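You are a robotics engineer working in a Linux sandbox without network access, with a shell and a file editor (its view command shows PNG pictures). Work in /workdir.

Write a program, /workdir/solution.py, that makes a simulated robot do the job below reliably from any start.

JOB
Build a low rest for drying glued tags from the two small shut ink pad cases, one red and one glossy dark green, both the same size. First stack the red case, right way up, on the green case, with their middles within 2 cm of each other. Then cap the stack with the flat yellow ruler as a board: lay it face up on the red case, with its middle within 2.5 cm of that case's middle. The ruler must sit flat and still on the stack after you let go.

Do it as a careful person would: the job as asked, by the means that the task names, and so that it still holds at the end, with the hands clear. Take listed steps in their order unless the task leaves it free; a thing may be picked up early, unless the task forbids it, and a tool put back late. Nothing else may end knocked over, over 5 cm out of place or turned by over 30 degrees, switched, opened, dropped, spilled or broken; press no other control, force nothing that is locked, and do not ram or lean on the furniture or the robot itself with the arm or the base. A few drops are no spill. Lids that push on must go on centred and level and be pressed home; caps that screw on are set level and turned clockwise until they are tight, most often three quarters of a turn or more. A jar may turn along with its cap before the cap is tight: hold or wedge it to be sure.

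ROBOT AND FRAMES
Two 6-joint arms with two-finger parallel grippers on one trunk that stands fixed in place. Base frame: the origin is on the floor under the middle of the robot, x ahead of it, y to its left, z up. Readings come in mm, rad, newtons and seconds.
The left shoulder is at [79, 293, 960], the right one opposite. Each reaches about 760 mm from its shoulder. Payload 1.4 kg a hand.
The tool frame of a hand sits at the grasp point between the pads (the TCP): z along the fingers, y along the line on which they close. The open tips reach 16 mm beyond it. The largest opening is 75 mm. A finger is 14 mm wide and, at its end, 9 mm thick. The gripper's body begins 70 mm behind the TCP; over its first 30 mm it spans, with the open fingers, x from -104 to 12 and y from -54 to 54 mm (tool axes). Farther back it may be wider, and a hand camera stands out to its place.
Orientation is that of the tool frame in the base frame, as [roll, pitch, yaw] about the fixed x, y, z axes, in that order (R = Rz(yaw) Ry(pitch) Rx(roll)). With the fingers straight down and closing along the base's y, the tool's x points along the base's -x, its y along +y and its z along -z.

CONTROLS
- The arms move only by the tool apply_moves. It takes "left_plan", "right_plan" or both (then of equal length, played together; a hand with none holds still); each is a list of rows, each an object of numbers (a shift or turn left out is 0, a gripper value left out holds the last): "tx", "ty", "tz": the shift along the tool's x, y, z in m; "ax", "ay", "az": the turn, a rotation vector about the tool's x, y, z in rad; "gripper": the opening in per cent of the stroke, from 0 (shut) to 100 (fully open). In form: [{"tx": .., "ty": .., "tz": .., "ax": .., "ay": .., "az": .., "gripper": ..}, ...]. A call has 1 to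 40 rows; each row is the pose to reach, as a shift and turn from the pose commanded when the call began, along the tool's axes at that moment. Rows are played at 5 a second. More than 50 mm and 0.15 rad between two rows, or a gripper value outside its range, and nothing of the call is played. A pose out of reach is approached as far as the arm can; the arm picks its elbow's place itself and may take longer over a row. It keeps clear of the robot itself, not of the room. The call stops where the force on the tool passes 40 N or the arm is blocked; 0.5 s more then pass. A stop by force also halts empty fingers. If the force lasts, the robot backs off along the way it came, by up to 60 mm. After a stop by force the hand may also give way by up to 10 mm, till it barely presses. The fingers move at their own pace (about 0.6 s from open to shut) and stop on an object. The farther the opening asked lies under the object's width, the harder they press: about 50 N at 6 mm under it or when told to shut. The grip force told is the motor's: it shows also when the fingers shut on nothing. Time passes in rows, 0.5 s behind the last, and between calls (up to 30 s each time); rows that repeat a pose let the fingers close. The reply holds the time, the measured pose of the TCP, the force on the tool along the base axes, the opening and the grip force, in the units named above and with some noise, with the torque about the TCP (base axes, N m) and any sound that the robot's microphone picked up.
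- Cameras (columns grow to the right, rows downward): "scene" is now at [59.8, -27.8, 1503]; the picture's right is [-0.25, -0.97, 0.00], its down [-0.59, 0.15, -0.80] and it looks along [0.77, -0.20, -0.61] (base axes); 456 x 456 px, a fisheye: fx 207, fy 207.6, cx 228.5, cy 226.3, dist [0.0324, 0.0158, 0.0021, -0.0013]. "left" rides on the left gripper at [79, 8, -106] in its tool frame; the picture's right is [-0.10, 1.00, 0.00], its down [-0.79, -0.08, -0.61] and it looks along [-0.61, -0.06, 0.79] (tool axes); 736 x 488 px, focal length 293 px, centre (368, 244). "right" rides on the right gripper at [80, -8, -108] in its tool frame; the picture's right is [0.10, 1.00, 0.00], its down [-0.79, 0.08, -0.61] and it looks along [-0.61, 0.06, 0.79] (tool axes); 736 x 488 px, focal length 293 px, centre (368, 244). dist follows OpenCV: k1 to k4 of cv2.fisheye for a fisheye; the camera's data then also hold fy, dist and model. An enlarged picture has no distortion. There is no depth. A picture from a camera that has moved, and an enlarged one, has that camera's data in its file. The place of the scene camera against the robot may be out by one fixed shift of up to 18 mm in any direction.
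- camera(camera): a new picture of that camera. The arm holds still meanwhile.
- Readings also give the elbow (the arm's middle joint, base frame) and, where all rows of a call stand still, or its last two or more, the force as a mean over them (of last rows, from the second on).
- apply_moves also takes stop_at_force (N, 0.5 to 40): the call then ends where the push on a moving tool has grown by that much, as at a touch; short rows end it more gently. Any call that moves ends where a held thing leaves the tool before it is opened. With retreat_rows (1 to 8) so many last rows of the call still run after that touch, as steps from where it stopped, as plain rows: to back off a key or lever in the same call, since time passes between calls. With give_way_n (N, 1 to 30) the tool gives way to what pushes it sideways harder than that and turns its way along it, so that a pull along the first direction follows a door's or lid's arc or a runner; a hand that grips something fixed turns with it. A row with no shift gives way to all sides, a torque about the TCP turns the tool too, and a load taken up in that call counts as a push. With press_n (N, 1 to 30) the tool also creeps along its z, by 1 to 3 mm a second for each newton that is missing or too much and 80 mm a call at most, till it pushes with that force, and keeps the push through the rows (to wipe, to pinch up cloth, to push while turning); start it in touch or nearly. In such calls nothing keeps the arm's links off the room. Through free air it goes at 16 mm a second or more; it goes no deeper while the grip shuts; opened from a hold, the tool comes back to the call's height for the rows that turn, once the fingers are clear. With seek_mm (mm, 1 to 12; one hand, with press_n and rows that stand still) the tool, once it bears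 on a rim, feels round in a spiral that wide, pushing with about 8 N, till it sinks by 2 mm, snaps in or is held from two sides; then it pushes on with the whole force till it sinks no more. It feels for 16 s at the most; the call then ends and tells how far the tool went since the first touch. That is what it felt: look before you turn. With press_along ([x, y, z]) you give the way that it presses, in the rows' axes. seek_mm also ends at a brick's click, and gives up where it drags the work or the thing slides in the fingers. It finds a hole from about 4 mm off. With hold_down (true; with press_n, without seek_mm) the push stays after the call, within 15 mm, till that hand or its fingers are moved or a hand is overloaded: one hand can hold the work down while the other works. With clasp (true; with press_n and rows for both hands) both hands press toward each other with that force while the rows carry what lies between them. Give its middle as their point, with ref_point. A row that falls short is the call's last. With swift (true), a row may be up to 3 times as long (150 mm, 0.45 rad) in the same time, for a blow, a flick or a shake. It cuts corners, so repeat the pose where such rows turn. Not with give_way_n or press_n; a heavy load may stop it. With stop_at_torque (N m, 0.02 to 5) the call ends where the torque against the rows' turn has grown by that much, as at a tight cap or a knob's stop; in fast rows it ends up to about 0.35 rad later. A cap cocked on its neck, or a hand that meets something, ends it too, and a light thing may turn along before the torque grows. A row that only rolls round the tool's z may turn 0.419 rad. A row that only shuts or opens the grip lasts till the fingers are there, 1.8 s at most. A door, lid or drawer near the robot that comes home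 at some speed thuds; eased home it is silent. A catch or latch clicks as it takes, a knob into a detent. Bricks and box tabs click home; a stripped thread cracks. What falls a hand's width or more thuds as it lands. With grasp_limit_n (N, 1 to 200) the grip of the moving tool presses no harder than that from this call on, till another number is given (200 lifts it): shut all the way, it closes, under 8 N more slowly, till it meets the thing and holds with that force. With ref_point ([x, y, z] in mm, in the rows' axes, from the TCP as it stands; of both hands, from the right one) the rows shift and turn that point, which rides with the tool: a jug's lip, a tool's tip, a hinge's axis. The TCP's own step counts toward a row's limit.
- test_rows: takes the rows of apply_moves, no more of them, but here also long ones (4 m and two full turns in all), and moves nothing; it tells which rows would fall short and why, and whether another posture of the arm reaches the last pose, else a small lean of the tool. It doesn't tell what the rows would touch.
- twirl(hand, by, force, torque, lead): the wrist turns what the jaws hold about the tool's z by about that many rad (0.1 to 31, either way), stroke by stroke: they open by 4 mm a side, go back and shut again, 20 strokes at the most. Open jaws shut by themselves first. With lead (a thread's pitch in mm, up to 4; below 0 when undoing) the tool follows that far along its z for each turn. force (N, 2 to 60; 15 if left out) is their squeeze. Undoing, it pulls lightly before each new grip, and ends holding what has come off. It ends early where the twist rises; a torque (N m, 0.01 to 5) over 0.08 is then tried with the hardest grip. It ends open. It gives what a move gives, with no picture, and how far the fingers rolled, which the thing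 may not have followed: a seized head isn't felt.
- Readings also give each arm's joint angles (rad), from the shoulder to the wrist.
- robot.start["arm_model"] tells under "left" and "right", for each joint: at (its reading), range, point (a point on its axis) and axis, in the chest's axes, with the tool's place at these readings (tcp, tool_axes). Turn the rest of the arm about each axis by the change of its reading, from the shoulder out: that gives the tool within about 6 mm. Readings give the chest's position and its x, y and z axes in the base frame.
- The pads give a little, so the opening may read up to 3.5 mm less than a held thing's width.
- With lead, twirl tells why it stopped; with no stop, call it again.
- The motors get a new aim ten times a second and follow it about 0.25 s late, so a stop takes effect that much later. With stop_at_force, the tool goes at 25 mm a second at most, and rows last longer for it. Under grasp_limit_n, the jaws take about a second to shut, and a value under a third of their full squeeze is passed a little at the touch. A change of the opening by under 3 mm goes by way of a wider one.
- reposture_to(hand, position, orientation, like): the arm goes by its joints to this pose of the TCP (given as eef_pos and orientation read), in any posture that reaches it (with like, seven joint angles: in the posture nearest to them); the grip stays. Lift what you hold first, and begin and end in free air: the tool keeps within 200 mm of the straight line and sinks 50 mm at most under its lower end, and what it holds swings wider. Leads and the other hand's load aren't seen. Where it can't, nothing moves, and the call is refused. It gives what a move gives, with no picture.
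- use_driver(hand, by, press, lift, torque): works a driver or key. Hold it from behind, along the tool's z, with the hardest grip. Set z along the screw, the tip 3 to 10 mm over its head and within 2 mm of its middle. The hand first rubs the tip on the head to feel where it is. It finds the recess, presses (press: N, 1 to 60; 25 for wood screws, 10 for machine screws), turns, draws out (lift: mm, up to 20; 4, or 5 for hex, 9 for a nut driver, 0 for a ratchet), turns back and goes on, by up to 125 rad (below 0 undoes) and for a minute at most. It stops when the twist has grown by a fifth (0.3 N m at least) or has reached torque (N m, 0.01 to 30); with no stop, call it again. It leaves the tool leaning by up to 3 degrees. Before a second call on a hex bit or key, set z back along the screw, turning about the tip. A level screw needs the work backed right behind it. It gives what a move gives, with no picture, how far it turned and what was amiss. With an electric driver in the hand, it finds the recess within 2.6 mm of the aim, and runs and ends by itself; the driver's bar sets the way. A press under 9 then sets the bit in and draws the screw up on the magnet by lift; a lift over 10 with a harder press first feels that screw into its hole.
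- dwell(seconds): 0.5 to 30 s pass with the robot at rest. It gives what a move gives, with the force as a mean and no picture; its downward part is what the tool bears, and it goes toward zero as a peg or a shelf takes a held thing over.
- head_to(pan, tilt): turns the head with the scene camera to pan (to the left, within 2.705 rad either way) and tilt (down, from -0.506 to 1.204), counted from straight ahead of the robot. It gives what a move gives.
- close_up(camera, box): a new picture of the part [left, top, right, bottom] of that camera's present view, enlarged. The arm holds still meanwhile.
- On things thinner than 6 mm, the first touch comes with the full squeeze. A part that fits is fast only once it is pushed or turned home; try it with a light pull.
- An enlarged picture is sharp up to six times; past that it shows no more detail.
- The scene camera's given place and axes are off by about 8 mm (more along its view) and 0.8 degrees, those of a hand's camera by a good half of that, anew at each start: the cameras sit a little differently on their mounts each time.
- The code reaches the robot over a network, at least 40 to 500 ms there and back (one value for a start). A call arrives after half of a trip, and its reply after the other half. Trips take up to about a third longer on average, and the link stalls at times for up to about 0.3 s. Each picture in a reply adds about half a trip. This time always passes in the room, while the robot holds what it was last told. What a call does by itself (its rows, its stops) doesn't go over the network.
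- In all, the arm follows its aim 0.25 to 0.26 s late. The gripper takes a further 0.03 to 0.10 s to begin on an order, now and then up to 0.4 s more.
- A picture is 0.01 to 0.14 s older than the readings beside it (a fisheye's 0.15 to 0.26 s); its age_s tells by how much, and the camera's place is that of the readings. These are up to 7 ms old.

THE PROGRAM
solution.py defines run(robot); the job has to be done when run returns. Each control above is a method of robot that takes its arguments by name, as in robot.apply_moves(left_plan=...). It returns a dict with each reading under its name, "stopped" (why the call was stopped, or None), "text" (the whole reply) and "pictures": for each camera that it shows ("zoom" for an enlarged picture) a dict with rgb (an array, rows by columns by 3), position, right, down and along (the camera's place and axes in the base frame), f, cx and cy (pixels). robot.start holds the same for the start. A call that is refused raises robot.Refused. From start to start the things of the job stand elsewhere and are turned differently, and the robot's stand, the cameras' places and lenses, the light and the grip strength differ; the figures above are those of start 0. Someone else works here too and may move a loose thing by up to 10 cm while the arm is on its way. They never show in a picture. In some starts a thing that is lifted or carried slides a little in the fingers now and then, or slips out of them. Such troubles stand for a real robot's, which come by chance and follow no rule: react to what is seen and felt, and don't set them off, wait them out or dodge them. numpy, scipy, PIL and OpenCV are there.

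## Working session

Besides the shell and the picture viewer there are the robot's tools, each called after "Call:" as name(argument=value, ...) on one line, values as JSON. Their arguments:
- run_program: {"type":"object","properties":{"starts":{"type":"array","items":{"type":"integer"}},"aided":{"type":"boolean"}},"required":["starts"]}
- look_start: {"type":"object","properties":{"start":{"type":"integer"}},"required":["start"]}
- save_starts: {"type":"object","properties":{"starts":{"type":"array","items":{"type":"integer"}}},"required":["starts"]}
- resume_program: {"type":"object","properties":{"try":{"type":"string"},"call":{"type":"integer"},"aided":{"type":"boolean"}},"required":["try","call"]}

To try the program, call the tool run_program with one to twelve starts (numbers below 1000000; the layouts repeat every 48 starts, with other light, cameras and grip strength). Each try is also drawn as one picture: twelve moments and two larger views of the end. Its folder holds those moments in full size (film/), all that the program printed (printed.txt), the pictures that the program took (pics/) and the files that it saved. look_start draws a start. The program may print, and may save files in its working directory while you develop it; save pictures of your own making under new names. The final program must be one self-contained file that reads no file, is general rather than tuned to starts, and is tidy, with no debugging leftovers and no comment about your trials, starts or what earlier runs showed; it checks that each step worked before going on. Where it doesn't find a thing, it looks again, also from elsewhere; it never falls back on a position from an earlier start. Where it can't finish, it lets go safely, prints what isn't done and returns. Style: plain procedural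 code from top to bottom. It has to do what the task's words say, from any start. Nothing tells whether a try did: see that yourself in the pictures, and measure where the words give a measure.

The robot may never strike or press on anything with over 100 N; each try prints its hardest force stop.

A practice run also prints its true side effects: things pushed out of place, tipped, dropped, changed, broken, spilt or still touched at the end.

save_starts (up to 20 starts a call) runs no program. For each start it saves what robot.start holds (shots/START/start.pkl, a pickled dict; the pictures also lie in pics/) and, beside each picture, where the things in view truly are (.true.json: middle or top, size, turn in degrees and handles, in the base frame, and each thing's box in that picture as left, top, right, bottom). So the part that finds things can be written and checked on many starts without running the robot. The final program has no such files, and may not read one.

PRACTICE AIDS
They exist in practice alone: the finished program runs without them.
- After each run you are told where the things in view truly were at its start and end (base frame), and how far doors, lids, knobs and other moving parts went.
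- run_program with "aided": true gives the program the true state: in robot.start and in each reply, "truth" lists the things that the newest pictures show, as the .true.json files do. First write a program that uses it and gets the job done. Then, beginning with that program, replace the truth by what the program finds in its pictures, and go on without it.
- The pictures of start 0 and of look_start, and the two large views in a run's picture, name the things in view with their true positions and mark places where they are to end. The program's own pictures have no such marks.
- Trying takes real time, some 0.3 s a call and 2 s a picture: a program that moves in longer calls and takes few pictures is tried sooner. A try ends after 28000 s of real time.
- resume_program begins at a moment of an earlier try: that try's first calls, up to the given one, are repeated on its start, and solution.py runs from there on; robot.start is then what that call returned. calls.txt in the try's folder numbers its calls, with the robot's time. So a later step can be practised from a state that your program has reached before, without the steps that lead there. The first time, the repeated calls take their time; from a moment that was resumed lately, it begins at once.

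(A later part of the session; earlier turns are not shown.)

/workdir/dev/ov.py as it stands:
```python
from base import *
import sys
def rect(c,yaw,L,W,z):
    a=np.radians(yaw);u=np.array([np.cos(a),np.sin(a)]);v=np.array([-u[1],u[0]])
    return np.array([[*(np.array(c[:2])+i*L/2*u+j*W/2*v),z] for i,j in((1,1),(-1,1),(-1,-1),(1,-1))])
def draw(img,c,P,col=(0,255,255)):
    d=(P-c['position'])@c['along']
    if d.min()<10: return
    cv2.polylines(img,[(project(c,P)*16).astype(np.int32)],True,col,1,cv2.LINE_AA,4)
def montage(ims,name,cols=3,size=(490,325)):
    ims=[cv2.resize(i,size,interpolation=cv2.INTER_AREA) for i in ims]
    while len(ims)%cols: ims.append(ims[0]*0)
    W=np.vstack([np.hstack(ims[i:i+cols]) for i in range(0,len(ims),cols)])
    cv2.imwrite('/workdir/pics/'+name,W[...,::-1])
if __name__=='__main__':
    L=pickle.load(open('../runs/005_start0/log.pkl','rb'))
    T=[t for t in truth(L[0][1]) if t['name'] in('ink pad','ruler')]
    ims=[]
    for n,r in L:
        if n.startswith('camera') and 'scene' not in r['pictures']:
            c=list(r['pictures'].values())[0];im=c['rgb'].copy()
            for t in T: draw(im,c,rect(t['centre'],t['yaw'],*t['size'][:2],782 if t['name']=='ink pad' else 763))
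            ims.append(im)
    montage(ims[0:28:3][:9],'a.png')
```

Call:
run_program(starts=[1], aided=true)

```text
start 1: the program ran to its end; ended at 448 s after 332 calls; force stops 0; side effects: none; picture: runs/010_start1/film.png
truly, at the start (base frame, mm): ink pad middle [441.0, -57.0, 768.0], turned -96.0 degrees; ink pad middle [580.0, -112.0, 768.0], turned 173.0 degrees; ruler middle [503.0, 141.0, 761.0], turned -54.0 degrees; red ink pad lid middle [439.0, -56.0, 778.0], turned to -0.0 degrees (shut 0.0, open 150.0); green ink pad lid middle [580.0, -110.0, 778.0], turned to -0.0 degrees (shut 0.0, open 150.0); card scrap middle [445.0, 325.0, 760.0], turned -31.0 degrees; black card strip middle [564.0, 246.0, 760.0]; gift tag middle [336.0, 435.0, 760.0], turned 53.0 degrees; patterned paper strip middle [637.0, 210.0, 761.0]; gift tag middle [276.0, 488.0, 760.0], turned 40.0 degrees; journal card middle [421.0, 506.0, 760.0], turned -49.0 degrees
truly, at the end (base frame, mm): ink pad middle [583.0, -110.0, 788.0], turned -157.0 degrees; ink pad middle [580.0, -112.0, 768.0], turned 173.0 degrees; ruler middle [503.0, 141.0, 761.0], turned -54.0 degrees; black card strip middle [564.0, 246.0, 760.0]; card scrap middle [445.0, 325.0, 760.0], turned -31.0 degrees; patterned paper strip middle [637.0, 210.0, 761.0]; white chenille tie middle [663.0, 348.0, 763.0]; white chenille tie middle [690.0, 358.0, 777.0]; finished flipbook cover middle [703.0, 358.0, 772.0], turned to -0.0 degrees (shut 0.0, open 160.0); finished flipbook middle [713.0, 352.0, 768.0], turned -45.0 degrees; gift tag middle [336.0, 435.0, 760.0], turned 53.0 degrees; corner rounder middle [541.0, 463.0, 783.0], turned -45.0 degrees; finished flipbook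 flap middle [730.0, 346.0, 770.0], turned to -0.0 degrees (shut -8.0, open 150.0); red ink pad lid middle [582.0, -108.0, 798.0], turned to -0.0 degrees (shut 0.0, open 150.0); green ink pad lid middle [580.0, -110.0, 778.0], turned to -0.0 degrees (shut 0.0, open 150.0); white chenille tie middle [748.0, 370.0, 771.0]
truly, parts that move: red ink pad lid turns from 0 (shut) to 150 (open) degrees: -0 at the start, -0 to -0 on the way, -0 at the end; green ink pad lid turns from 0 (shut) to 150 (open) degrees: -0 at the start, -0 to -0 on the way, -0 at the end; corner rounder lever turns from 0 (shut) to 16 (open) degrees: -0 at the start, -0 to -0 on the way, -0 at the end; punch pliers handle turns from 0 (shut) to 19 (open) degrees: -0 at the start, -0 to -0 on the way, -0 at the end; finished flipbook cover turns from 0 (shut) to 160 (open) degrees: -0 at the start, -0 to -0 on the way, -0 at the end; white flipbook page turns from 0 (shut) to 125 (open) degrees: -0 at the start, -0 to -0 on the way, -0 at the end; finished flipbook flap turns from -8 (shut) to 150 (open) degrees: -0 at the start, -0 to -0 on the way, -0 at the end
Not done
```

```bash
cd /workdir; cat runs/010_start1/notes.txt | sed 's/ink p //g; s/\.0,/,/g; s/\.0\]/]/g' | cut -c1-150
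```

```text
[6] look scene green True [564.7 -99.1 760. ] -8   err [-0.4 -0.2  0.1] [ 0.1 -2.8 -6.4] 0.2s
[7] look scene red True [426.1 -43.7 760. ] 84   err [-0.5 -0.2  0.2] [ 0.2 -4.8 -6.8] 0.6s
[8] look scene ruler True [488.7 155.4 760. ] 125   err [-0.5 -0.1  0.1] [-0.6 -4.5 -5.5] 0.4s
[8] SURVEY [] gaps [148.9, 208.9]
[8] plan right cost 0.1 tilt 28 back 0 final True goal [564.3 -99.  779. ] 22
[10]    truth [441, -57, 768] -96.0 0 | [580, -112, 768] 173.0 0 | ruler [503, 141, 761] -54.0 0
[10] look right red True [426.2 -42.8 760. ] 84 moved [ 1.1 -0. ] -0.0  err [ 0.5 -1.9  2.  -0. ] [-23.2  17.6   0.8] 1.4s
[12]    truth [441, -57, 768] -96.0 0 | [580, -112, 768] 173.0 0 | ruler [503, 141, 761] -54.0 0
[12] look right red True [426.8 -43.4 760. ] 83 moved [-0.5 -0.7] -0.4  err [ 0.3 -2.4  1.7 -0.6] [-26.9  18.2  -0.3] 0.7s
[12] plan right cost 0.1 tilt 28 back 0 final True goal [565.4 -99.9 779. ] 17
[14]    truth [441, -57, 768] -96.0 0 | [580, -112, 768] 173.0 0 | ruler [503, 141, 761] -54.0 0
[14] look right red True [426.6 -42.9 760. ] 83 moved [0.4 0.2] 0.0  err [ 0.3 -2.4  1.7 -0.6] [-27.   18.   -0.6] 0.5s
[16]   lower [  0.7   0.6 -13.3] lag 2.40 [ 0.3 -0.4  0. ] [-3.8, -1.3, 0.8]
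[17]   lower [ -1.5  -0.6 -12.5] lag 4.40 [-0.2  0.1  0.2] [-0.3, 0.8, 0.7]
[18]   lower [ 0.  -0.2 -9.6] lag 4.60 [-0.   0.   0.1] [0, 0.3, 1.5]
[19]   lower [ 0.   0.2 -6.9] lag 4.90 [ 0.1 -0.1  0. ] [2.8, 1.4, 0.8]
[20]   lower [ 0.1  0.3 -4. ] lag 5.00 [0.1 0.  0.1] [0.4, 0.2, 1.6]
[21]   lower [ 0.3 -0.5 -1.7] lag 4.70 [-0.1  0.1 -0.2] [0.8, -0.4, 2.4]
[22]   lower [-0.2 -0.6 -1.5] lag 6.00 [-0.1  0.2 -0.1] [-0.1, -0.4, 1.7]
[23]   lower [ 0.3 -0.1  0.2] lag 5.80 [-0.2 -0.  -0.2] [-1.4, 0.2, 1.1]
[24]    truth [441, -57, 768] -96.0 0 | [580, -112, 768] 173.0 0 | ruler [503, 141, 761] -54.0 0
[24] look right red True [426.8 -43.1 760. ] 84 moved [-0.1 -0.2] 0.0  err [ 0.3 -2.4  1.8 -0.6] [-27.1  18.1  -0.8] 0.7s
[24] down False True [ 0.5 -0.2  0.4] [-0.1 -0.5 -0.4]
[25] width 54.90
[26]    truth [442, -56, 768] -96.0 0 | [580, -112, 768] 173.0 0 | ruler [503, 141, 761] -54.0 0
[26] hold True [-0.5  0.   0. ] [ 0.2  0.1 -0. ]
[29]   rise [  3.5   1.6 -10.1] [ 0.4 -0.3 -0.2]
[31]    truth [444, -56, 808] -96.0 0 | [580, -112, 768] 173.0 0 | ruler [503, 141, 761] -54.0 0
[31] hold True [ 0. -0.  0.] [ 0.  0. -0.]
[33]    truth [558, -45, 822] -162.0 1 | [580, -112, 768] 173.0 0 | ruler [503, 141, 761] -54.0 0
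[33] hold True [ 0.  0. -0.] [ 0.1 -0.   0. ]
[33] look right green True [563.4 -98.2 760. ] -8 moved [-2.2  1.6] 0.2  err [ 0.1 -2.1  1.4 -0.7] [-26.4  18.2   0.2] 1.3s
[33] plan right cost 0.0 tilt 28 back -1 final True goal [563.4 -98.2 779. ] 22
[35]    truth [577, -112, 801] -158.0 1 | [580, -112, 768] 173.0 0 | ruler [503, 141, 761] -54.0 0
[35] hold True [-0.2 -0.1  0. ] [-0.   0.1  0.1]
[35] look right green True [563.7 -99.1 760. ] -8 moved [ 0.4 -0.9] -0.0  err [ 0.1 -2.   1.5 -0.8] [-25.7  18.2   0.1] 0.3s
[36]   lower [  1.6   0.1 -14.7] lag -0.17 [-0.2 -0.5  0. ] [1.3, 1.5, -0.3]
[37]   lower [  0.4   0.8 -11.4] lag -0.47 [-0.2  0.1  0.2] [1.3, 1.3, 0.3]
[38]   lower [ -1.7  -1.  -12.3] lag 3.33 [0.1 0.7 0.1] [1.1, 0.2, 0.7]
[39]   lower [-0.3 -0.3 -9.2] lag 3.33 [0.1 0.1 0.1] [-0.9, -1, 0.7]
[40]   lower [-0.8 -0.9 -8.6] lag 5.63 [0.1 0.4 0.1] [0.9, -0.1, 1.7]
[41]   lower [ 0.2 -1.  -4.3] lag 4.43 [ 0.1  0.  -0.1] [-1.5, -0.8, 1.8]
[42]   lower [ 0.2 -0.3 -2.1] lag 5.23 [ 0.1 -0.  -0.1] [0.7, 0.8, 1.9]
[43]   lower [-1.3 -0.5 -1.9] lag 8.03 [ 0.1  0.3 -0.1] [0.2, 0.2, 1.7]
[44]   lower [-1.1 -1.2 -2.1] lag 11.23 [ 0.1  0.3 -0. ] [-2.6, -0.6, 2.7]
[45]   lower [-1.3 -1.  -2. ] lag 14.03 [ 0.   0.4 -0.1] [-2.8, -0.9, 2.7]
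[45] down True [-1.3 -1.  -2. ]
[47]    truth [583, -110, 789] -158.0 1 | [580, -112, 768] 173.0 0 | ruler [503, 141, 761] -54.0 0
[47] hold True [ 0.3  0.  -0.1] [ 0.1 -0.  -0. ]
[52]   rise [ -0.5   0.  -14.9] [ 0.   0.4 -0. ]
[54]    truth [583, -110, 788] -157.0 0 | [580, -112, 768] 173.0 0 | ruler [503, 141, 761] -54.0 0
[54] look right red True [566.6 -97.3 779. ] 22 moved [0.1 0.7] -0.0  err [ 0.1 -2.   1.2 -0.7] [-24.7  17.5  -0.9] 0.5s
[59] look scene green True [563.2 -98.9 760. ] -7 moved [0.4 0.1] 0.2  err [-0.6 -0.1  0.1] [-1.4 -5.1 -6.1] 0.4s
[60] look scene ruler True [487.7 155.6 760. ] 125 moved [-0.1  0.1] 0.1  err [-0.6 -0.1  0.1] [-1.5 -5.2 -5.9] 0.4s
[60] SURVEY [] gaps [4.2, 265.6]
[60] plan left cost 0.6 tilt 35 back 36 final True goal [567.3 -97.8 798. ] 142
[62]    truth [583, -110, 788] -157.0 0 | [580, -112, 768] 173.0 0 | ruler [503, 141, 761] -54.0 0
[62] look left ruler True [488.5 155.  760. ] 125 moved [-0.9 -0.3] 0.0  err [ 0.1  0.5 -0.1 -0.2] [-12.5   8.9  -1.3] 0.4s
[64]    truth [583, -110, 788] -157.0 0 | [580, -112, 768] 173.0 0 | ruler [503, 141, 761] -54.0 0
[64] look left ruler True [488.9 155.6 760. ] 125 moved [ 0.2 -0.7] -0.2  err [ 0.4 -0.3  1.2  0.8] [-14.1  13.1  -1.3] 0.8s
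[64] plan left cost 0.7 tilt 40 back 36 final True goal [567.3 -97.8 798. ] 142
[66]    truth [583, -110, 788] -157.0 0 | [580, -112, 768] 173.0 0 | ruler [503, 141, 761] -54.0 0
[66] look left ruler False    err [ 0.4 -0.3  1.2  0.8] [-14.1  13.1  -1.3] 0.6s
[69]   rise [  1.5   0.9 -15. ] [-0.   0.1 -0.2]
[72]    truth [583, -110, 788] -157.0 0 | [580, -112, 768] 173.0 0 | ruler [503, 141, 761] -54.0 0
[72] look left ruler True [489.1 155.3 760. ] 125 moved [-0.4 -0. ] -0.2  err [ 0.5 -0.7  1.6  0.8] [-15.4  14.3  -1.5] 0.7s
[72] plan left cost 0.7 tilt 40 back 36 final True goal [567.3 -97.8 798. ] 142
[74]    truth [583, -110, 788] -157.0 0 | [580, -112, 768] 173.0 0 | ruler [503, 141, 761] -54.0 0
[74] look left ruler False    err [ 0.5 -0.7  1.6  0.8] [-15.4  14.3  -1.5] 0.4s
[77]   rise [  1.5  -0.3 -14.4] [-0.   0.1 -0.1]
[80]    truth [583, -110, 788] -157.0 0 | [580, -112, 768] 173.0 0 | ruler [503, 141, 761] -54.0 0
[80] look left ruler True [490.1 154.8 760. ] 125 moved [-1.  -0.5] -0.1  err [ 0.6 -1.1  1.6  1.1] [-18.1  13.6  -2.5] 0.7s
[80] plan left cost 0.8 tilt 40 back 36 final True goal [567.3 -97.8 798. ] 142
[82]    truth [583, -110, 788] -157.0 0 | [580, -112, 768] 173.0 0 | ruler [503, 141, 761] -54.0 0
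[82] look left ruler False    err [ 0.6 -1.1  1.6  1.1] [-18.1  13.6  -2.5] 0.4s
[85]   rise [  2.3  -0.5 -14.6] [ 0.1 -0.   0.2]
[88]    truth [583, -110, 788] -157.0 0 | [580, -112, 768] 173.0 0 | ruler [503, 141, 761] -54.0 0
[88] look left ruler True [489.7 155.4 760. ] 125 moved [ 0.8 -0. ] -0.0  err [ 0.6 -1.2  1.8  1. ] [-17.9  13.6  -3.3] 0.7s
[88] plan left cost 0.8 tilt 40 back 36 final True goal [567.3 -97.8 798. ] 142
[90]    truth [583, -110, 788] -157.0 0 | [580, -112, 768] 173.0 0 | ruler [503, 141, 761] -54.0 0
[90] look left ruler False    err [ 0.6 -1.2  1.8  1. ] [-17.9  13.6  -3.3] 0.4s
[93]   rise [  3.9   0.8 -13.6] [ 0.3 -0.2 -0.1]
[96]    truth [583, -110, 788] -157.0 0 | [580, -112, 768] 173.0 0 | ruler [503, 141, 761] -54.0 0
[96] look left ruler True [490.4 154.7 760. ] 125 moved [-1.  -0.2] -0.1  err [ 0.7 -1.5  1.9  1.1] [-19.2  13.5  -3.5] 0.7s
[96] plan left cost 0.8 tilt 40 back 36 final True goal [567.3 -97.8 798. ] 142
[98]    truth [583, -110, 788] -157.0 0 | [580, -112, 768] 173.0 0 | ruler [503, 141, 761] -54.0 0
[98] look left ruler False    err [ 0.7 -1.5  1.9  1.1] [-19.2  13.5  -3.5] 0.4s
[101]   rise [  2.2  -0.1 -14.4] [ 0.4 -0.2 -0.1]
[107] look scene green True [563.2 -98.9 760. ] -7 moved [ 0. -0.] 0.0  err [-0.6 -0.1  0.1] [-1.8 -6.  -6.2] 0.3s
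[108] look scene ruler True [488.3 155.2 760. ] 125 moved [1.6 1.4] 0.5  err [-0.6 -0.   0.2] [-2.  -6.2 -5.2] 0.2s
[108] SURVEY [] gaps [4.2, 265.1]
[108] plan left cost 0.8 tilt 40 back 36 final True goal [567.2 -97.8 798. ] 142
[110]    truth [583, -110, 788] -157.0 0 | [580, -112, 768] 173.0 0 | ruler [503, 141, 761] -54.0 0
[110] look left ruler True [489.2 154.7 760. ] 125 moved [-0.9 -0.5] -0.5  err [ 0.8 -1.8  1.7  1.2] [-21.2  12.6  -4. ] 0.7s
[110] plan left cost 0.8 tilt 44 back 36 final True goal [567.2 -97.8 798. ] 142
[112]    truth [583, -110, 788] -157.0 0 | [580, -112, 768] 173.0 0 | ruler [503, 141, 761] -54.0 0
[112] look left ruler False    err [ 0.8 -1.8  1.7  1.2] [-21.2  12.6  -4. ] 0.6s
[115]   rise [  2.2   0.  -14.2] [0.1 0.1 0.1]
[118]    truth [583, -110, 788] -157.0 0 | [580, -112, 768] 173.0 0 | ruler [503, 141, 761] -54.0 0
[118] look left ruler True [489.1 155.6 760. ] 125 moved [ 0.7 -0.4] 0.1  err [ 0.7 -1.6  1.8  1.1] [-20.4  12.8  -3.3] 0.8s
[118] plan left cost 0.8 tilt 40 back 36 final True goal [567.2 -97.8 798. ] 142
[120]    truth [583, -110, 788] -157.0 0 | [580, -112, 768] 173.0 0 | ruler [503, 141, 761] -54.0 0
[120] look left ruler False    err [ 0.7 -1.6  1.8  1.1] [-20.4  12.8  -3.3] 0.4s
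[123]   rise [  2.1   0.  -14.3] [-0.  -0.1  0. ]
[126]    truth [583, -110, 788] -157.0 0 | [580, -112, 768] 173.0 0 | ruler [503, 141, 761] -54.0 0
[126] look left ruler True [489.1 155.3 760. ] 125 moved [-0.2  0.2] 0.0  err [ 0.7 -1.5  1.8  1. ] [-20.   13.2  -3.2] 0.6s
[126] plan left cost 0.8 tilt 40 back 36 final True goal [567.2 -97.8 798. ] 142
[128]    truth [583, -110, 788] -157.0 0 | [580, -112, 768] 173.0 0 | ruler [503, 141, 761] -54.0 0
[128] look left ruler False    err [ 0.7 -1.5  1.8  1. ] [-20.   13.2  -3.2] 0.4s
[131]   rise [  3.7  -0.8 -14.5] [ 0.1 -0.  -0. ]
[134]    truth [583, -110, 788] -157.0 0 | [580, -112, 768] 173.0 0 | ruler [503, 141, 761] -54.0 0
[134] look left ruler True [489.2 155.4 760. ] 125 moved [ 0.  -0.1] 0.0  err [ 0.7 -1.5  2.   0.9] [-19.9  13.4  -3.1] 1.0s
[134] plan left cost 0.8 tilt 40 back 36 final True goal [567.2 -97.8 798. ] 142
[136]    truth [583, -110, 788] -157.0 0 | [580, -112, 768] 173.0 0 | ruler [503, 141, 761] -54.0 0
[136] look left ruler False    err [ 0.7 -1.5  2.   0.9] [-19.9  13.4  -3.1] 0.4s
[139]   rise [  1.6  -0.8 -14.5] [ 0.6 -0.1 -0.1]
[142]    truth [583, -110, 788] -157.0 0 | [580, -112, 768] 173.0 0 | ruler [503, 141, 761] -54.0 0
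[142] look left ruler True [489.5 155.6 760. ] 125 moved [-0.  -0.4] -0.0  err [ 0.7 -1.7  1.8  1.1] [-20.9  12.7  -4.4] 0.7s
[142] plan left cost 0.8 tilt 44 back 36 final True goal [567.2 -97.8 798. ] 142
[144]    truth [583, -110, 788] -157.0 0 | [580, -112, 768] 173.0 0 | ruler [503, 141, 761] -54.0 0
[144] look left ruler False    err [ 0.7 -1.7  1.8  1.1] [-20.9  12.7  -4.4] 0.4s
[147]   rise [  1.7  -0.3 -14.1] [ 0.1 -0.  -0. ]
[153] look scene green True [563.4 -99.  760. ] -7 moved [ 0.2 -0.1] -0.0  err [-0.7 -0.   0.2] [-2.  -6.7 -5.6] 0.3s
[154] look scene ruler True [488.6 155.6 760. ] 125 moved [0.5 0.7] 0.3  err [-0.7 -0.   0.2] [-2.1 -7.  -5.5] 0.3s
[154] SURVEY [] gaps [4.2, 265.5]
[154] plan left cost 0.8 tilt 44 back 36 final True goal [567.4 -97.9 798. ] 142
[156]    truth [583, -110, 788] -157.0 0 | [580, -112, 768] 173.0 0 | ruler [503, 141, 761] -54.0 0
[156] look left ruler True [489.6 154.4 760. ] 125 moved [-1.5 -0.1] -0.4  err [ 0.8 -2.   1.6  1.3] [-22.7  12.4  -3.5] 0.7s
[156] plan left cost 0.8 tilt 44 back 36 final True goal [567.4 -97.9 798. ] 142
[158]    truth [583, -110, 788] -157.0 0 | [580, -112, 768] 173.0 0 | ruler [503, 141, 761] -54.0 0
[158] look left ruler False    err [ 0.8 -2.   1.6  1.3] [-22.7  12.4  -3.5] 0.4s
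[161]   rise [  2.1   0.  -14.1] [ 0.1  0.2 -0.2]
[164]    truth [583, -110, 788] -157.0 0 | [580, -112, 768] 173.0 0 | ruler [503, 141, 761] -54.0 0
[164] look left ruler True [489.2 155.5 760. ] 125 moved [ 1.1 -0.3] -0.0  err [ 0.8 -2.   1.9  1.1] [-22.1  12.2  -4.2] 0.9s
[164] plan left cost 0.8 tilt 44 back 36 final True goal [567.4 -97.9 798. ] 142
[166]    truth [583, -110, 788] -157.0 0 | [580, -112, 768] 173.0 0 | ruler [503, 141, 761] -54.0 0
[166] look left ruler False    err [ 0.8 -2.   1.9  1.1] [-22.1  12.2  -4.2] 0.4s
[169]   rise [  0.5  -0.6 -14. ] [ 0.2 -0.1 -0.1]
[172]    truth [583, -110, 788] -157.0 0 | [580, -112, 768] 173.0 0 | ruler [503, 141, 761] -54.0 0
[172] look left ruler True [489.  155.7 760. ] 125 moved [0.2 0.1] 0.2  err [ 0.7 -1.7  1.8  1. ] [-21.2  12.6  -3.6] 0.9s
[172] plan left cost 0.8 tilt 44 back 36 final True goal [567.4 -97.9 798. ] 142
[174]    truth [583, -110, 788] -157.0 0 | [580, -112, 768] 173.0 0 | ruler [503, 141, 761] -54.0 0
[174] look left ruler False    err [ 0.7 -1.7  1.8  1. ] [-21.2  12.6  -3.6] 0.5s
[177]   rise [  1.6  -1.1 -14.9] [ 0.6  0.  -0.1]
[180]    truth [583, -110, 788] -157.0 0 | [580, -112, 768] 173.0 0 | ruler [503, 141, 761] -54.0 0
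[180] look left ruler True [488.7 155.8 760. ] 125 moved [0.3 0.2] 0.1  err [ 0.7 -1.5  1.8  1. ] [-20.4  12.8  -3.1] 0.8s
[180] plan left cost 0.8 tilt 40 back 36 final True goal [567.4 -97.9 798. ] 142
[182]    truth [583, -110, 788] -157.0 0 | [580, -112, 768] 173.0 0 | ruler [503, 141, 761] -54.0 0
[182] look left ruler False    err [ 0.7 -1.5  1.8  1. ] [-20.4  12.8  -3.1] 0.4s
[185]   rise [  0.6  -0.4 -14.8] [ 0.1 -0.1 -0.1]
[188]    truth [583, -110, 788] -157.0 0 | [580, -112, 768] 173.0 0 | ruler [503, 141, 761] -54.0 0
[188] look left ruler True [489.  155.3 760. ] 125 moved [-0.6  0. ] -0.0  err [ 0.7 -1.5  1.7  1. ] [-20.7  12.8  -3.3] 1.2s
[188] plan left cost 0.8 tilt 40 back 36 final True goal [567.4 -97.9 798. ] 142
[190]    truth [583, -110, 788] -157.0 0 | [580, -112, 768] 173.0 0 | ruler [503, 141, 761] -54.0 0
[190] look left ruler False    err [ 0.7 -1.5  1.7  1. ] [-20.7  12.8  -3.3] 0.5s
[193]   rise [  1.    0.6 -14.3] [-0.   0.1 -0.2]
[199] look scene green True [563.4 -99.  760. ] -8 moved [ 0. -0.] -0.0  err [-0.7 -0.   0.2] [-2.2 -7.5 -5.9] 0.5s
[200] look scene ruler True [488.6 155.6 760. ] 125 moved [0.4 0.2] 0.1  err [-0.7 -0.   0.2] [-2.2 -7.5 -5.6] 0.4s
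[200] SURVEY [] gaps [4.3, 265.6]
[200] plan left cost 0.8 tilt 44 back 36 final True goal [567.7 -98.  798. ] 142
[202]    truth [583, -110, 788] -157.0 0 | [580, -112, 768] 173.0 0 | ruler [503, 141, 761] -54.0 0
[202] look left ruler True [489.1 154.6 760. ] 125 moved [-1.1  0.1] -0.2  err [ 0.8 -1.7  1.4  1.2] [-22.   12.7  -2.7] 0.8s
[202] plan left cost 0.8 tilt 44 back 36 final True goal [567.7 -98.  798. ] 142
[204]    truth [583, -110, 788] -157.0 0 | [580, -112, 768] 173.0 0 | ruler [503, 141, 761] -54.0 0
[204] look left ruler False    err [ 0.8 -1.7  1.4  1.2] [-22.   12.7  -2.7] 0.6s
[207]   rise [  1.4  -0.3 -14.8] [ 0.4  0.  -0.2]
[210]    truth [583, -110, 788] -157.0 0 | [580, -112, 768] 173.0 0 | ruler [503, 141, 761] -54.0 0
[210] look left ruler True [489.8 155.8 760. ] 125 moved [ 0.6 -1.2] 0.0  err [ 0.8 -2.   1.3  1.4] [-23.3  11.4  -2.9] 1.1s
[210] plan left cost 0.8 tilt 44 back 36 final True goal [567.7 -98.  798. ] 142
[212]    truth [583, -110, 788] -157.0 0 | [580, -112, 768] 173.0 0 | ruler [503, 141, 761] -54.0 0
[212] look left ruler False    err [ 0.8 -2.   1.3  1.4] [-23.3  11.4  -2.9] 0.5s
[215]   rise [  1.5   0.2 -13.9] [ 0.3 -0.2 -0.1]
[218]    truth [583, -110, 788] -157.0 0 | [580, -112, 768] 173.0 0 | ruler [503, 141, 761] -54.0 0
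[218] look left ruler True [489.1 155.6 760. ] 125 moved [0.2 0.7] 0.1  err [ 0.7 -1.7  1.4  1.2] [-22.   12.1  -2.5] 0.7s
[218] plan left cost 0.8 tilt 44 back 36 final True goal [567.7 -98.  798. ] 142
[220]    truth [583, -110, 788] -157.0 0 | [580, -112, 768] 173.0 0 | ruler [503, 141, 761] -54.0 0
[220] look left ruler False    err [ 0.7 -1.7  1.4  1.2] [-22.   12.1  -2.5] 0.4s
[223]   rise [  1.9   0.1 -14.4] [ 0.4 -0.1  0. ]
[226]    truth [583, -110, 788] -157.0 0 | [580, -112, 768] 173.0 0 | ruler [503, 141, 761] -54.0 0
[226] look left ruler True [488.9 155.5 760. ] 125 moved [0.  0.2] 0.0  err [ 0.7 -1.6  1.6  1.1] [-21.3  12.6  -2.2] 1.0s
[226] plan left cost 0.8 tilt 44 back 36 final True goal [567.7 -98.  798. ] 142
[228]    truth [583, -110, 788] -157.0 0 | [580, -112, 768] 173.0 0 | ruler [503, 141, 761] -54.0 0
[228] look left ruler False    err [ 0.7 -1.6  1.6  1.1] [-21.3  12.6  -2.2] 0.7s
[231]   rise [  1.7  -0.3 -14.7] [ 0.2  0.1 -0.1]
[234]    truth [583, -110, 788] -157.0 0 | [580, -112, 768] 173.0 0 | ruler [503, 141, 761] -54.0 0
[234] look left ruler True [488.6 155.9 760. ] 125 moved [ 0.5 -0. ] 0.1  err [ 0.7 -1.4  1.6  1. ] [-20.5  12.6  -2.1] 0.9s
[234] plan left cost 0.8 tilt 40 back 36 final True goal [567.7 -98.  798. ] 142
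[236]    truth [583, -110, 788] -157.0 0 | [580, -112, 768] 173.0 0 | ruler [503, 141, 761] -54.0 0
[236] look left ruler False    err [ 0.7 -1.4  1.6  1. ] [-20.5  12.6  -2.1] 0.4s
[239]   rise [  0.4  -0.5 -14.5] [ 0.2  0.1 -0.1]
[245] look scene green True [563.5 -99.1 760. ] -8 moved [ 0.1 -0.1] -0.0  err [-0.7 -0.   0.2] [-2.2 -8.  -6. ] 0.4s
[246] look scene ruler True [488.6 155.7 760. ] 125 moved [-0.2  0.2] 0.0  err [-0.7 -0.   0.2] [-2.3 -7.9 -5.7] 0.4s
[246] SURVEY [] gaps [4.3, 265.8]
[246] plan left cost 0.8 tilt 40 back 36 final True goal [567.7 -98.  798. ] 142
[248]    truth [583, -110, 788] -157.0 0 | [580, -112, 768] 173.0 0 | ruler [503, 141, 761] -54.0 0
[248] look left ruler True [488.2 154.6 760. ] 125 moved [-0.7  1. ] -0.2  err [ 0.8 -1.4  1.6  0.9] [-20.3  13.3  -2.5] 0.8s
[248] plan left cost 0.8 tilt 44 back 36 final True goal [567.7 -98.  798. ] 142
[250]    truth [583, -110, 788] -157.0 0 | [580, -112, 768] 173.0 0 | ruler [503, 141, 761] -54.0 0
[250] look left ruler False    err [ 0.8 -1.4  1.6  0.9] [-20.3  13.3  -2.5] 0.5s
[253]   rise [  3.7  -0.  -13.8] [ 0.1 -0.   0.3]
[256]    truth [583, -110, 788] -157.0 0 | [580, -112, 768] 173.0 0 | ruler [503, 141, 761] -54.0 0
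[256] look left ruler True [488.4 155.5 760. ] 125 moved [ 0.6 -0.7] 0.1  err [ 0.7 -1.3  1.8  0.8] [-20.   13.2  -2.4] 1.2s
[256] plan left cost 0.8 tilt 40 back 36 final True goal [567.7 -98.  798. ] 142
[258]    truth [583, -110, 788] -157.0 0 | [580, -112, 768] 173.0 0 | ruler [503, 141, 761] -54.0 0
[258] look left ruler False    err [ 0.7 -1.3  1.8  0.8] [-20.   13.2  -2.4] 0.6s
[261]   rise [  0.8  -0.2 -14.8] [ 0.1 -0.2  0. ]
[264]    truth [583, -110, 788] -157.0 0 | [580, -112, 768] 173.0 0 | ruler [503, 141, 761] -54.0 0
[264] look left ruler True [488.6 155.8 760. ] 125 moved [ 0.1 -0.4] 0.0  err [ 0.7 -1.5  1.6  0.9] [-20.6  12.7  -3.1] 1.0s
[264] plan left cost 0.8 tilt 44 back 36 final True goal [567.7 -98.  798. ] 142
[266]    truth [583, -110, 788] -157.0 0 | [580, -112, 768] 173.0 0 | ruler [503, 141, 761] -54.0 0
[266] look left ruler False    err [ 0.7 -1.5  1.6  0.9] [-20.6  12.7  -3.1] 0.5s
[269]   rise [  3.2  -0.7 -14.7] [ 0.   0.1 -0.1]
[272]    truth [583, -110, 788] -157.0 0 | [580, -112, 768] 173.0 0 | ruler [503, 141, 761] -54.0 0
[272] look left ruler True [488.3 155.5 760. ] 125 moved [-0.   0.4] -0.0  err [ 0.7 -1.4  1.7  0.9] [-20.2  13.   -2.4] 0.7s
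[272] plan left cost 0.8 tilt 40 back 36 final True goal [567.7 -98.  798. ] 142
[274]    truth [583, -110, 788] -157.0 0 | [580, -112, 768] 173.0 0 | ruler [503, 141, 761] -54.0 0
[274] look left ruler False    err [ 0.7 -1.4  1.7  0.9] [-20.2  13.   -2.4] 0.7s
[277]   rise [  4.   -0.6 -15.1] [ 0.3 -0.  -0.2]
[280]    truth [583, -110, 788] -157.0 0 | [580, -112, 768] 173.0 0 | ruler [503, 141, 761] -54.0 0
[280] look left ruler True [489.  154.7 760. ] 125 moved [-1.  -0.1] -0.0  err [ 0.7 -1.5  1.6  0.9] [-21.   13.3  -2.6] 0.9s
[280] plan left cost 0.8 tilt 44 back 36 final True goal [567.7 -98.  798. ] 142
[282]    truth [583, -110, 788] -157.0 0 | [580, -112, 768] 173.0 0 | ruler [503, 141, 761] -54.0 0
[282] look left ruler False    err [ 0.7 -1.5  1.6  0.9] [-21.   13.3  -2.6] 0.6s
[285]   rise [  2.4  -0.3 -13.5] [ 0.1  0.1 -0.1]
[291] look scene green True [563.5 -99.1 760. ] -8 moved [-0.  0.] -0.0  err [-0.8 -0.   0.2] [-2.4 -8.3 -6. ] 0.4s
[292] look scene ruler True [488.6 155.4 760. ] 125 moved [ 0.8 -0.1] 0.1  err [-0.8 -0.   0.2] [-2.3 -8.3 -5.6] 0.3s
[292] SURVEY [] gaps [4.3, 265.5]
[292] plan left cost 0.8 tilt 44 back 36 final True goal [567.7 -98.  798. ] 142
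[294]    truth [583, -110, 788] -157.0 0 | [580, -112, 768] 173.0 0 | ruler [503, 141, 761] -54.0 0
[294] look left ruler True [488.1 155.  760. ] 125 moved [-0.1  0.6] -0.2  err [ 0.7 -1.5  1.6  0.8] [-20.5  13.7  -2.8] 1.1s
[294] plan left cost 0.8 tilt 44 back 36 final True goal [567.7 -98.  798. ] 142
[296]    truth [583, -110, 788] -157.0 0 | [580, -112, 768] 173.0 0 | ruler [503, 141, 761] -54.0 0
[296] look left ruler False    err [ 0.7 -1.5  1.6  0.8] [-20.5  13.7  -2.8] 0.5s
[299]   rise [  1.9  -0.5 -13.8] [0.1 0.1 0.1]
[302]    truth [583, -110, 788] -157.0 0 | [580, -112, 768] 173.0 0 | ruler [503, 141, 761] -54.0 0
[302] look left ruler True [489.1 155.9 760. ] 125 moved [ 0.2 -1.3] 0.1  err [ 0.7 -1.7  1.5  1.1] [-22.1  12.7  -3.1] 0.9s
[302] plan left cost 0.8 tilt 44 back 36 final True goal [567.7 -98.  798. ] 142
[304]    truth [583, -110, 788] -157.0 0 | [580, -112, 768] 173.0 0 | ruler [503, 141, 761] -54.0 0
[304] look left ruler False    err [ 0.7 -1.7  1.5  1.1] [-22.1  12.7  -3.1] 0.7s
[307]   rise [  1.8  -0.6 -13.6] [ 0.3 -0.1 -0.1]
[310]    truth [583, -110, 788] -157.0 0 | [580, -112, 768] 173.0 0 | ruler [503, 141, 761] -54.0 0
[310] look left ruler True [488.6 156.6 760. ] 125 moved [0.9 0. ] 0.1  err [ 0.7 -1.5  1.5  1. ] [-21.1  12.5  -2.5] 0.9s
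[310] plan left cost 0.8 tilt 44 back 36 final True goal [567.7 -98.  798. ] 142
[312]    truth [583, -110, 788] -157.0 0 | [580, -112, 768] 173.0 0 | ruler [503, 141, 761] -54.0 0
[312] look left ruler False    err [ 0.7 -1.5  1.5  1. ] [-21.1  12.5  -2.5] 0.5s
[315]   rise [  1.4   0.6 -14.3] [ 0.3 -0.  -0. ]
[318]    truth [583, -110, 788] -157.0 0 | [580, -112, 768] 173.0 0 | ruler [503, 141, 761] -54.0 0
[318] look left ruler True [489.1 156.3 760. ] 125 moved [-0.5 -0.2] -0.1  err [ 0.7 -1.8  1.3  1.2] [-22.4  12.2  -2.5] 0.9s
[318] plan left cost 0.8 tilt 44 back 36 final True goal [567.7 -98.  798. ] 142
[320]    truth [583, -110, 788] -157.0 0 | [580, -112, 768] 173.0 0 | ruler [503, 141, 761] -54.0 0
[320] look left ruler False    err [ 0.7 -1.8  1.3  1.2] [-22.4  12.2  -2.5] 0.5s
[323]   rise [  1.7  -0.2 -13.8] [0.1 0.2 0.1]
[326]    truth [583, -110, 788] -157.0 0 | [580, -112, 768] 173.0 0 | ruler [503, 141, 761] -54.0 0
[326] look left ruler True [488.8 156.1 760. ] 125 moved [0.  0.3] 0.0  err [ 0.7 -1.6  1.4  1.1] [-21.7  12.6  -2.1] 1.2s
[326] plan left cost 0.8 tilt 44 back 36 final True goal [567.7 -98.  798. ] 142
[328]    truth [583, -110, 788] -157.0 0 | [580, -112, 768] 173.0 0 | ruler [503, 141, 761] -54.0 0
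[328] look left ruler False    err [ 0.7 -1.6  1.4  1.1] [-21.7  12.6  -2.1] 0.5s
[331]   rise [  2.1  -1.1 -13.8] [ 0.1 -0.   0.1]
```

```bash
cd /workdir/dev; python look.py 010 66 | cut -c1-170
```

```text
fit [ 0.5 -0.7  1.4  0.7] [-15.1  13.9  -1.2]
   ruler [488.4 155.3 760. ] 124.9 2 3 like 0.34 merit 0.00 col:- top[ 0.5 -0.2] top:no top[ 0.6 -0. ]
fit [ 0.5 -0.6  1.4  0.7] [-14.9  13.9  -1. ]
   ruler [488.4 155.3 760. ] 124.9 2 3 like 0.34 merit 0.00 col:- top[ 0.5 -0.2] top:no top[ 0.5 -0.4]
fit [ 0.5 -0.6  1.4  0.7] [-15.   13.9  -1. ]
   ruler [488.4 155.3 760. ] 124.9 2 3 like 0.34 merit 0.00 col:- top[ 0.5 -0.2] top:no top[ 0.4 -0.4]
locate False
```

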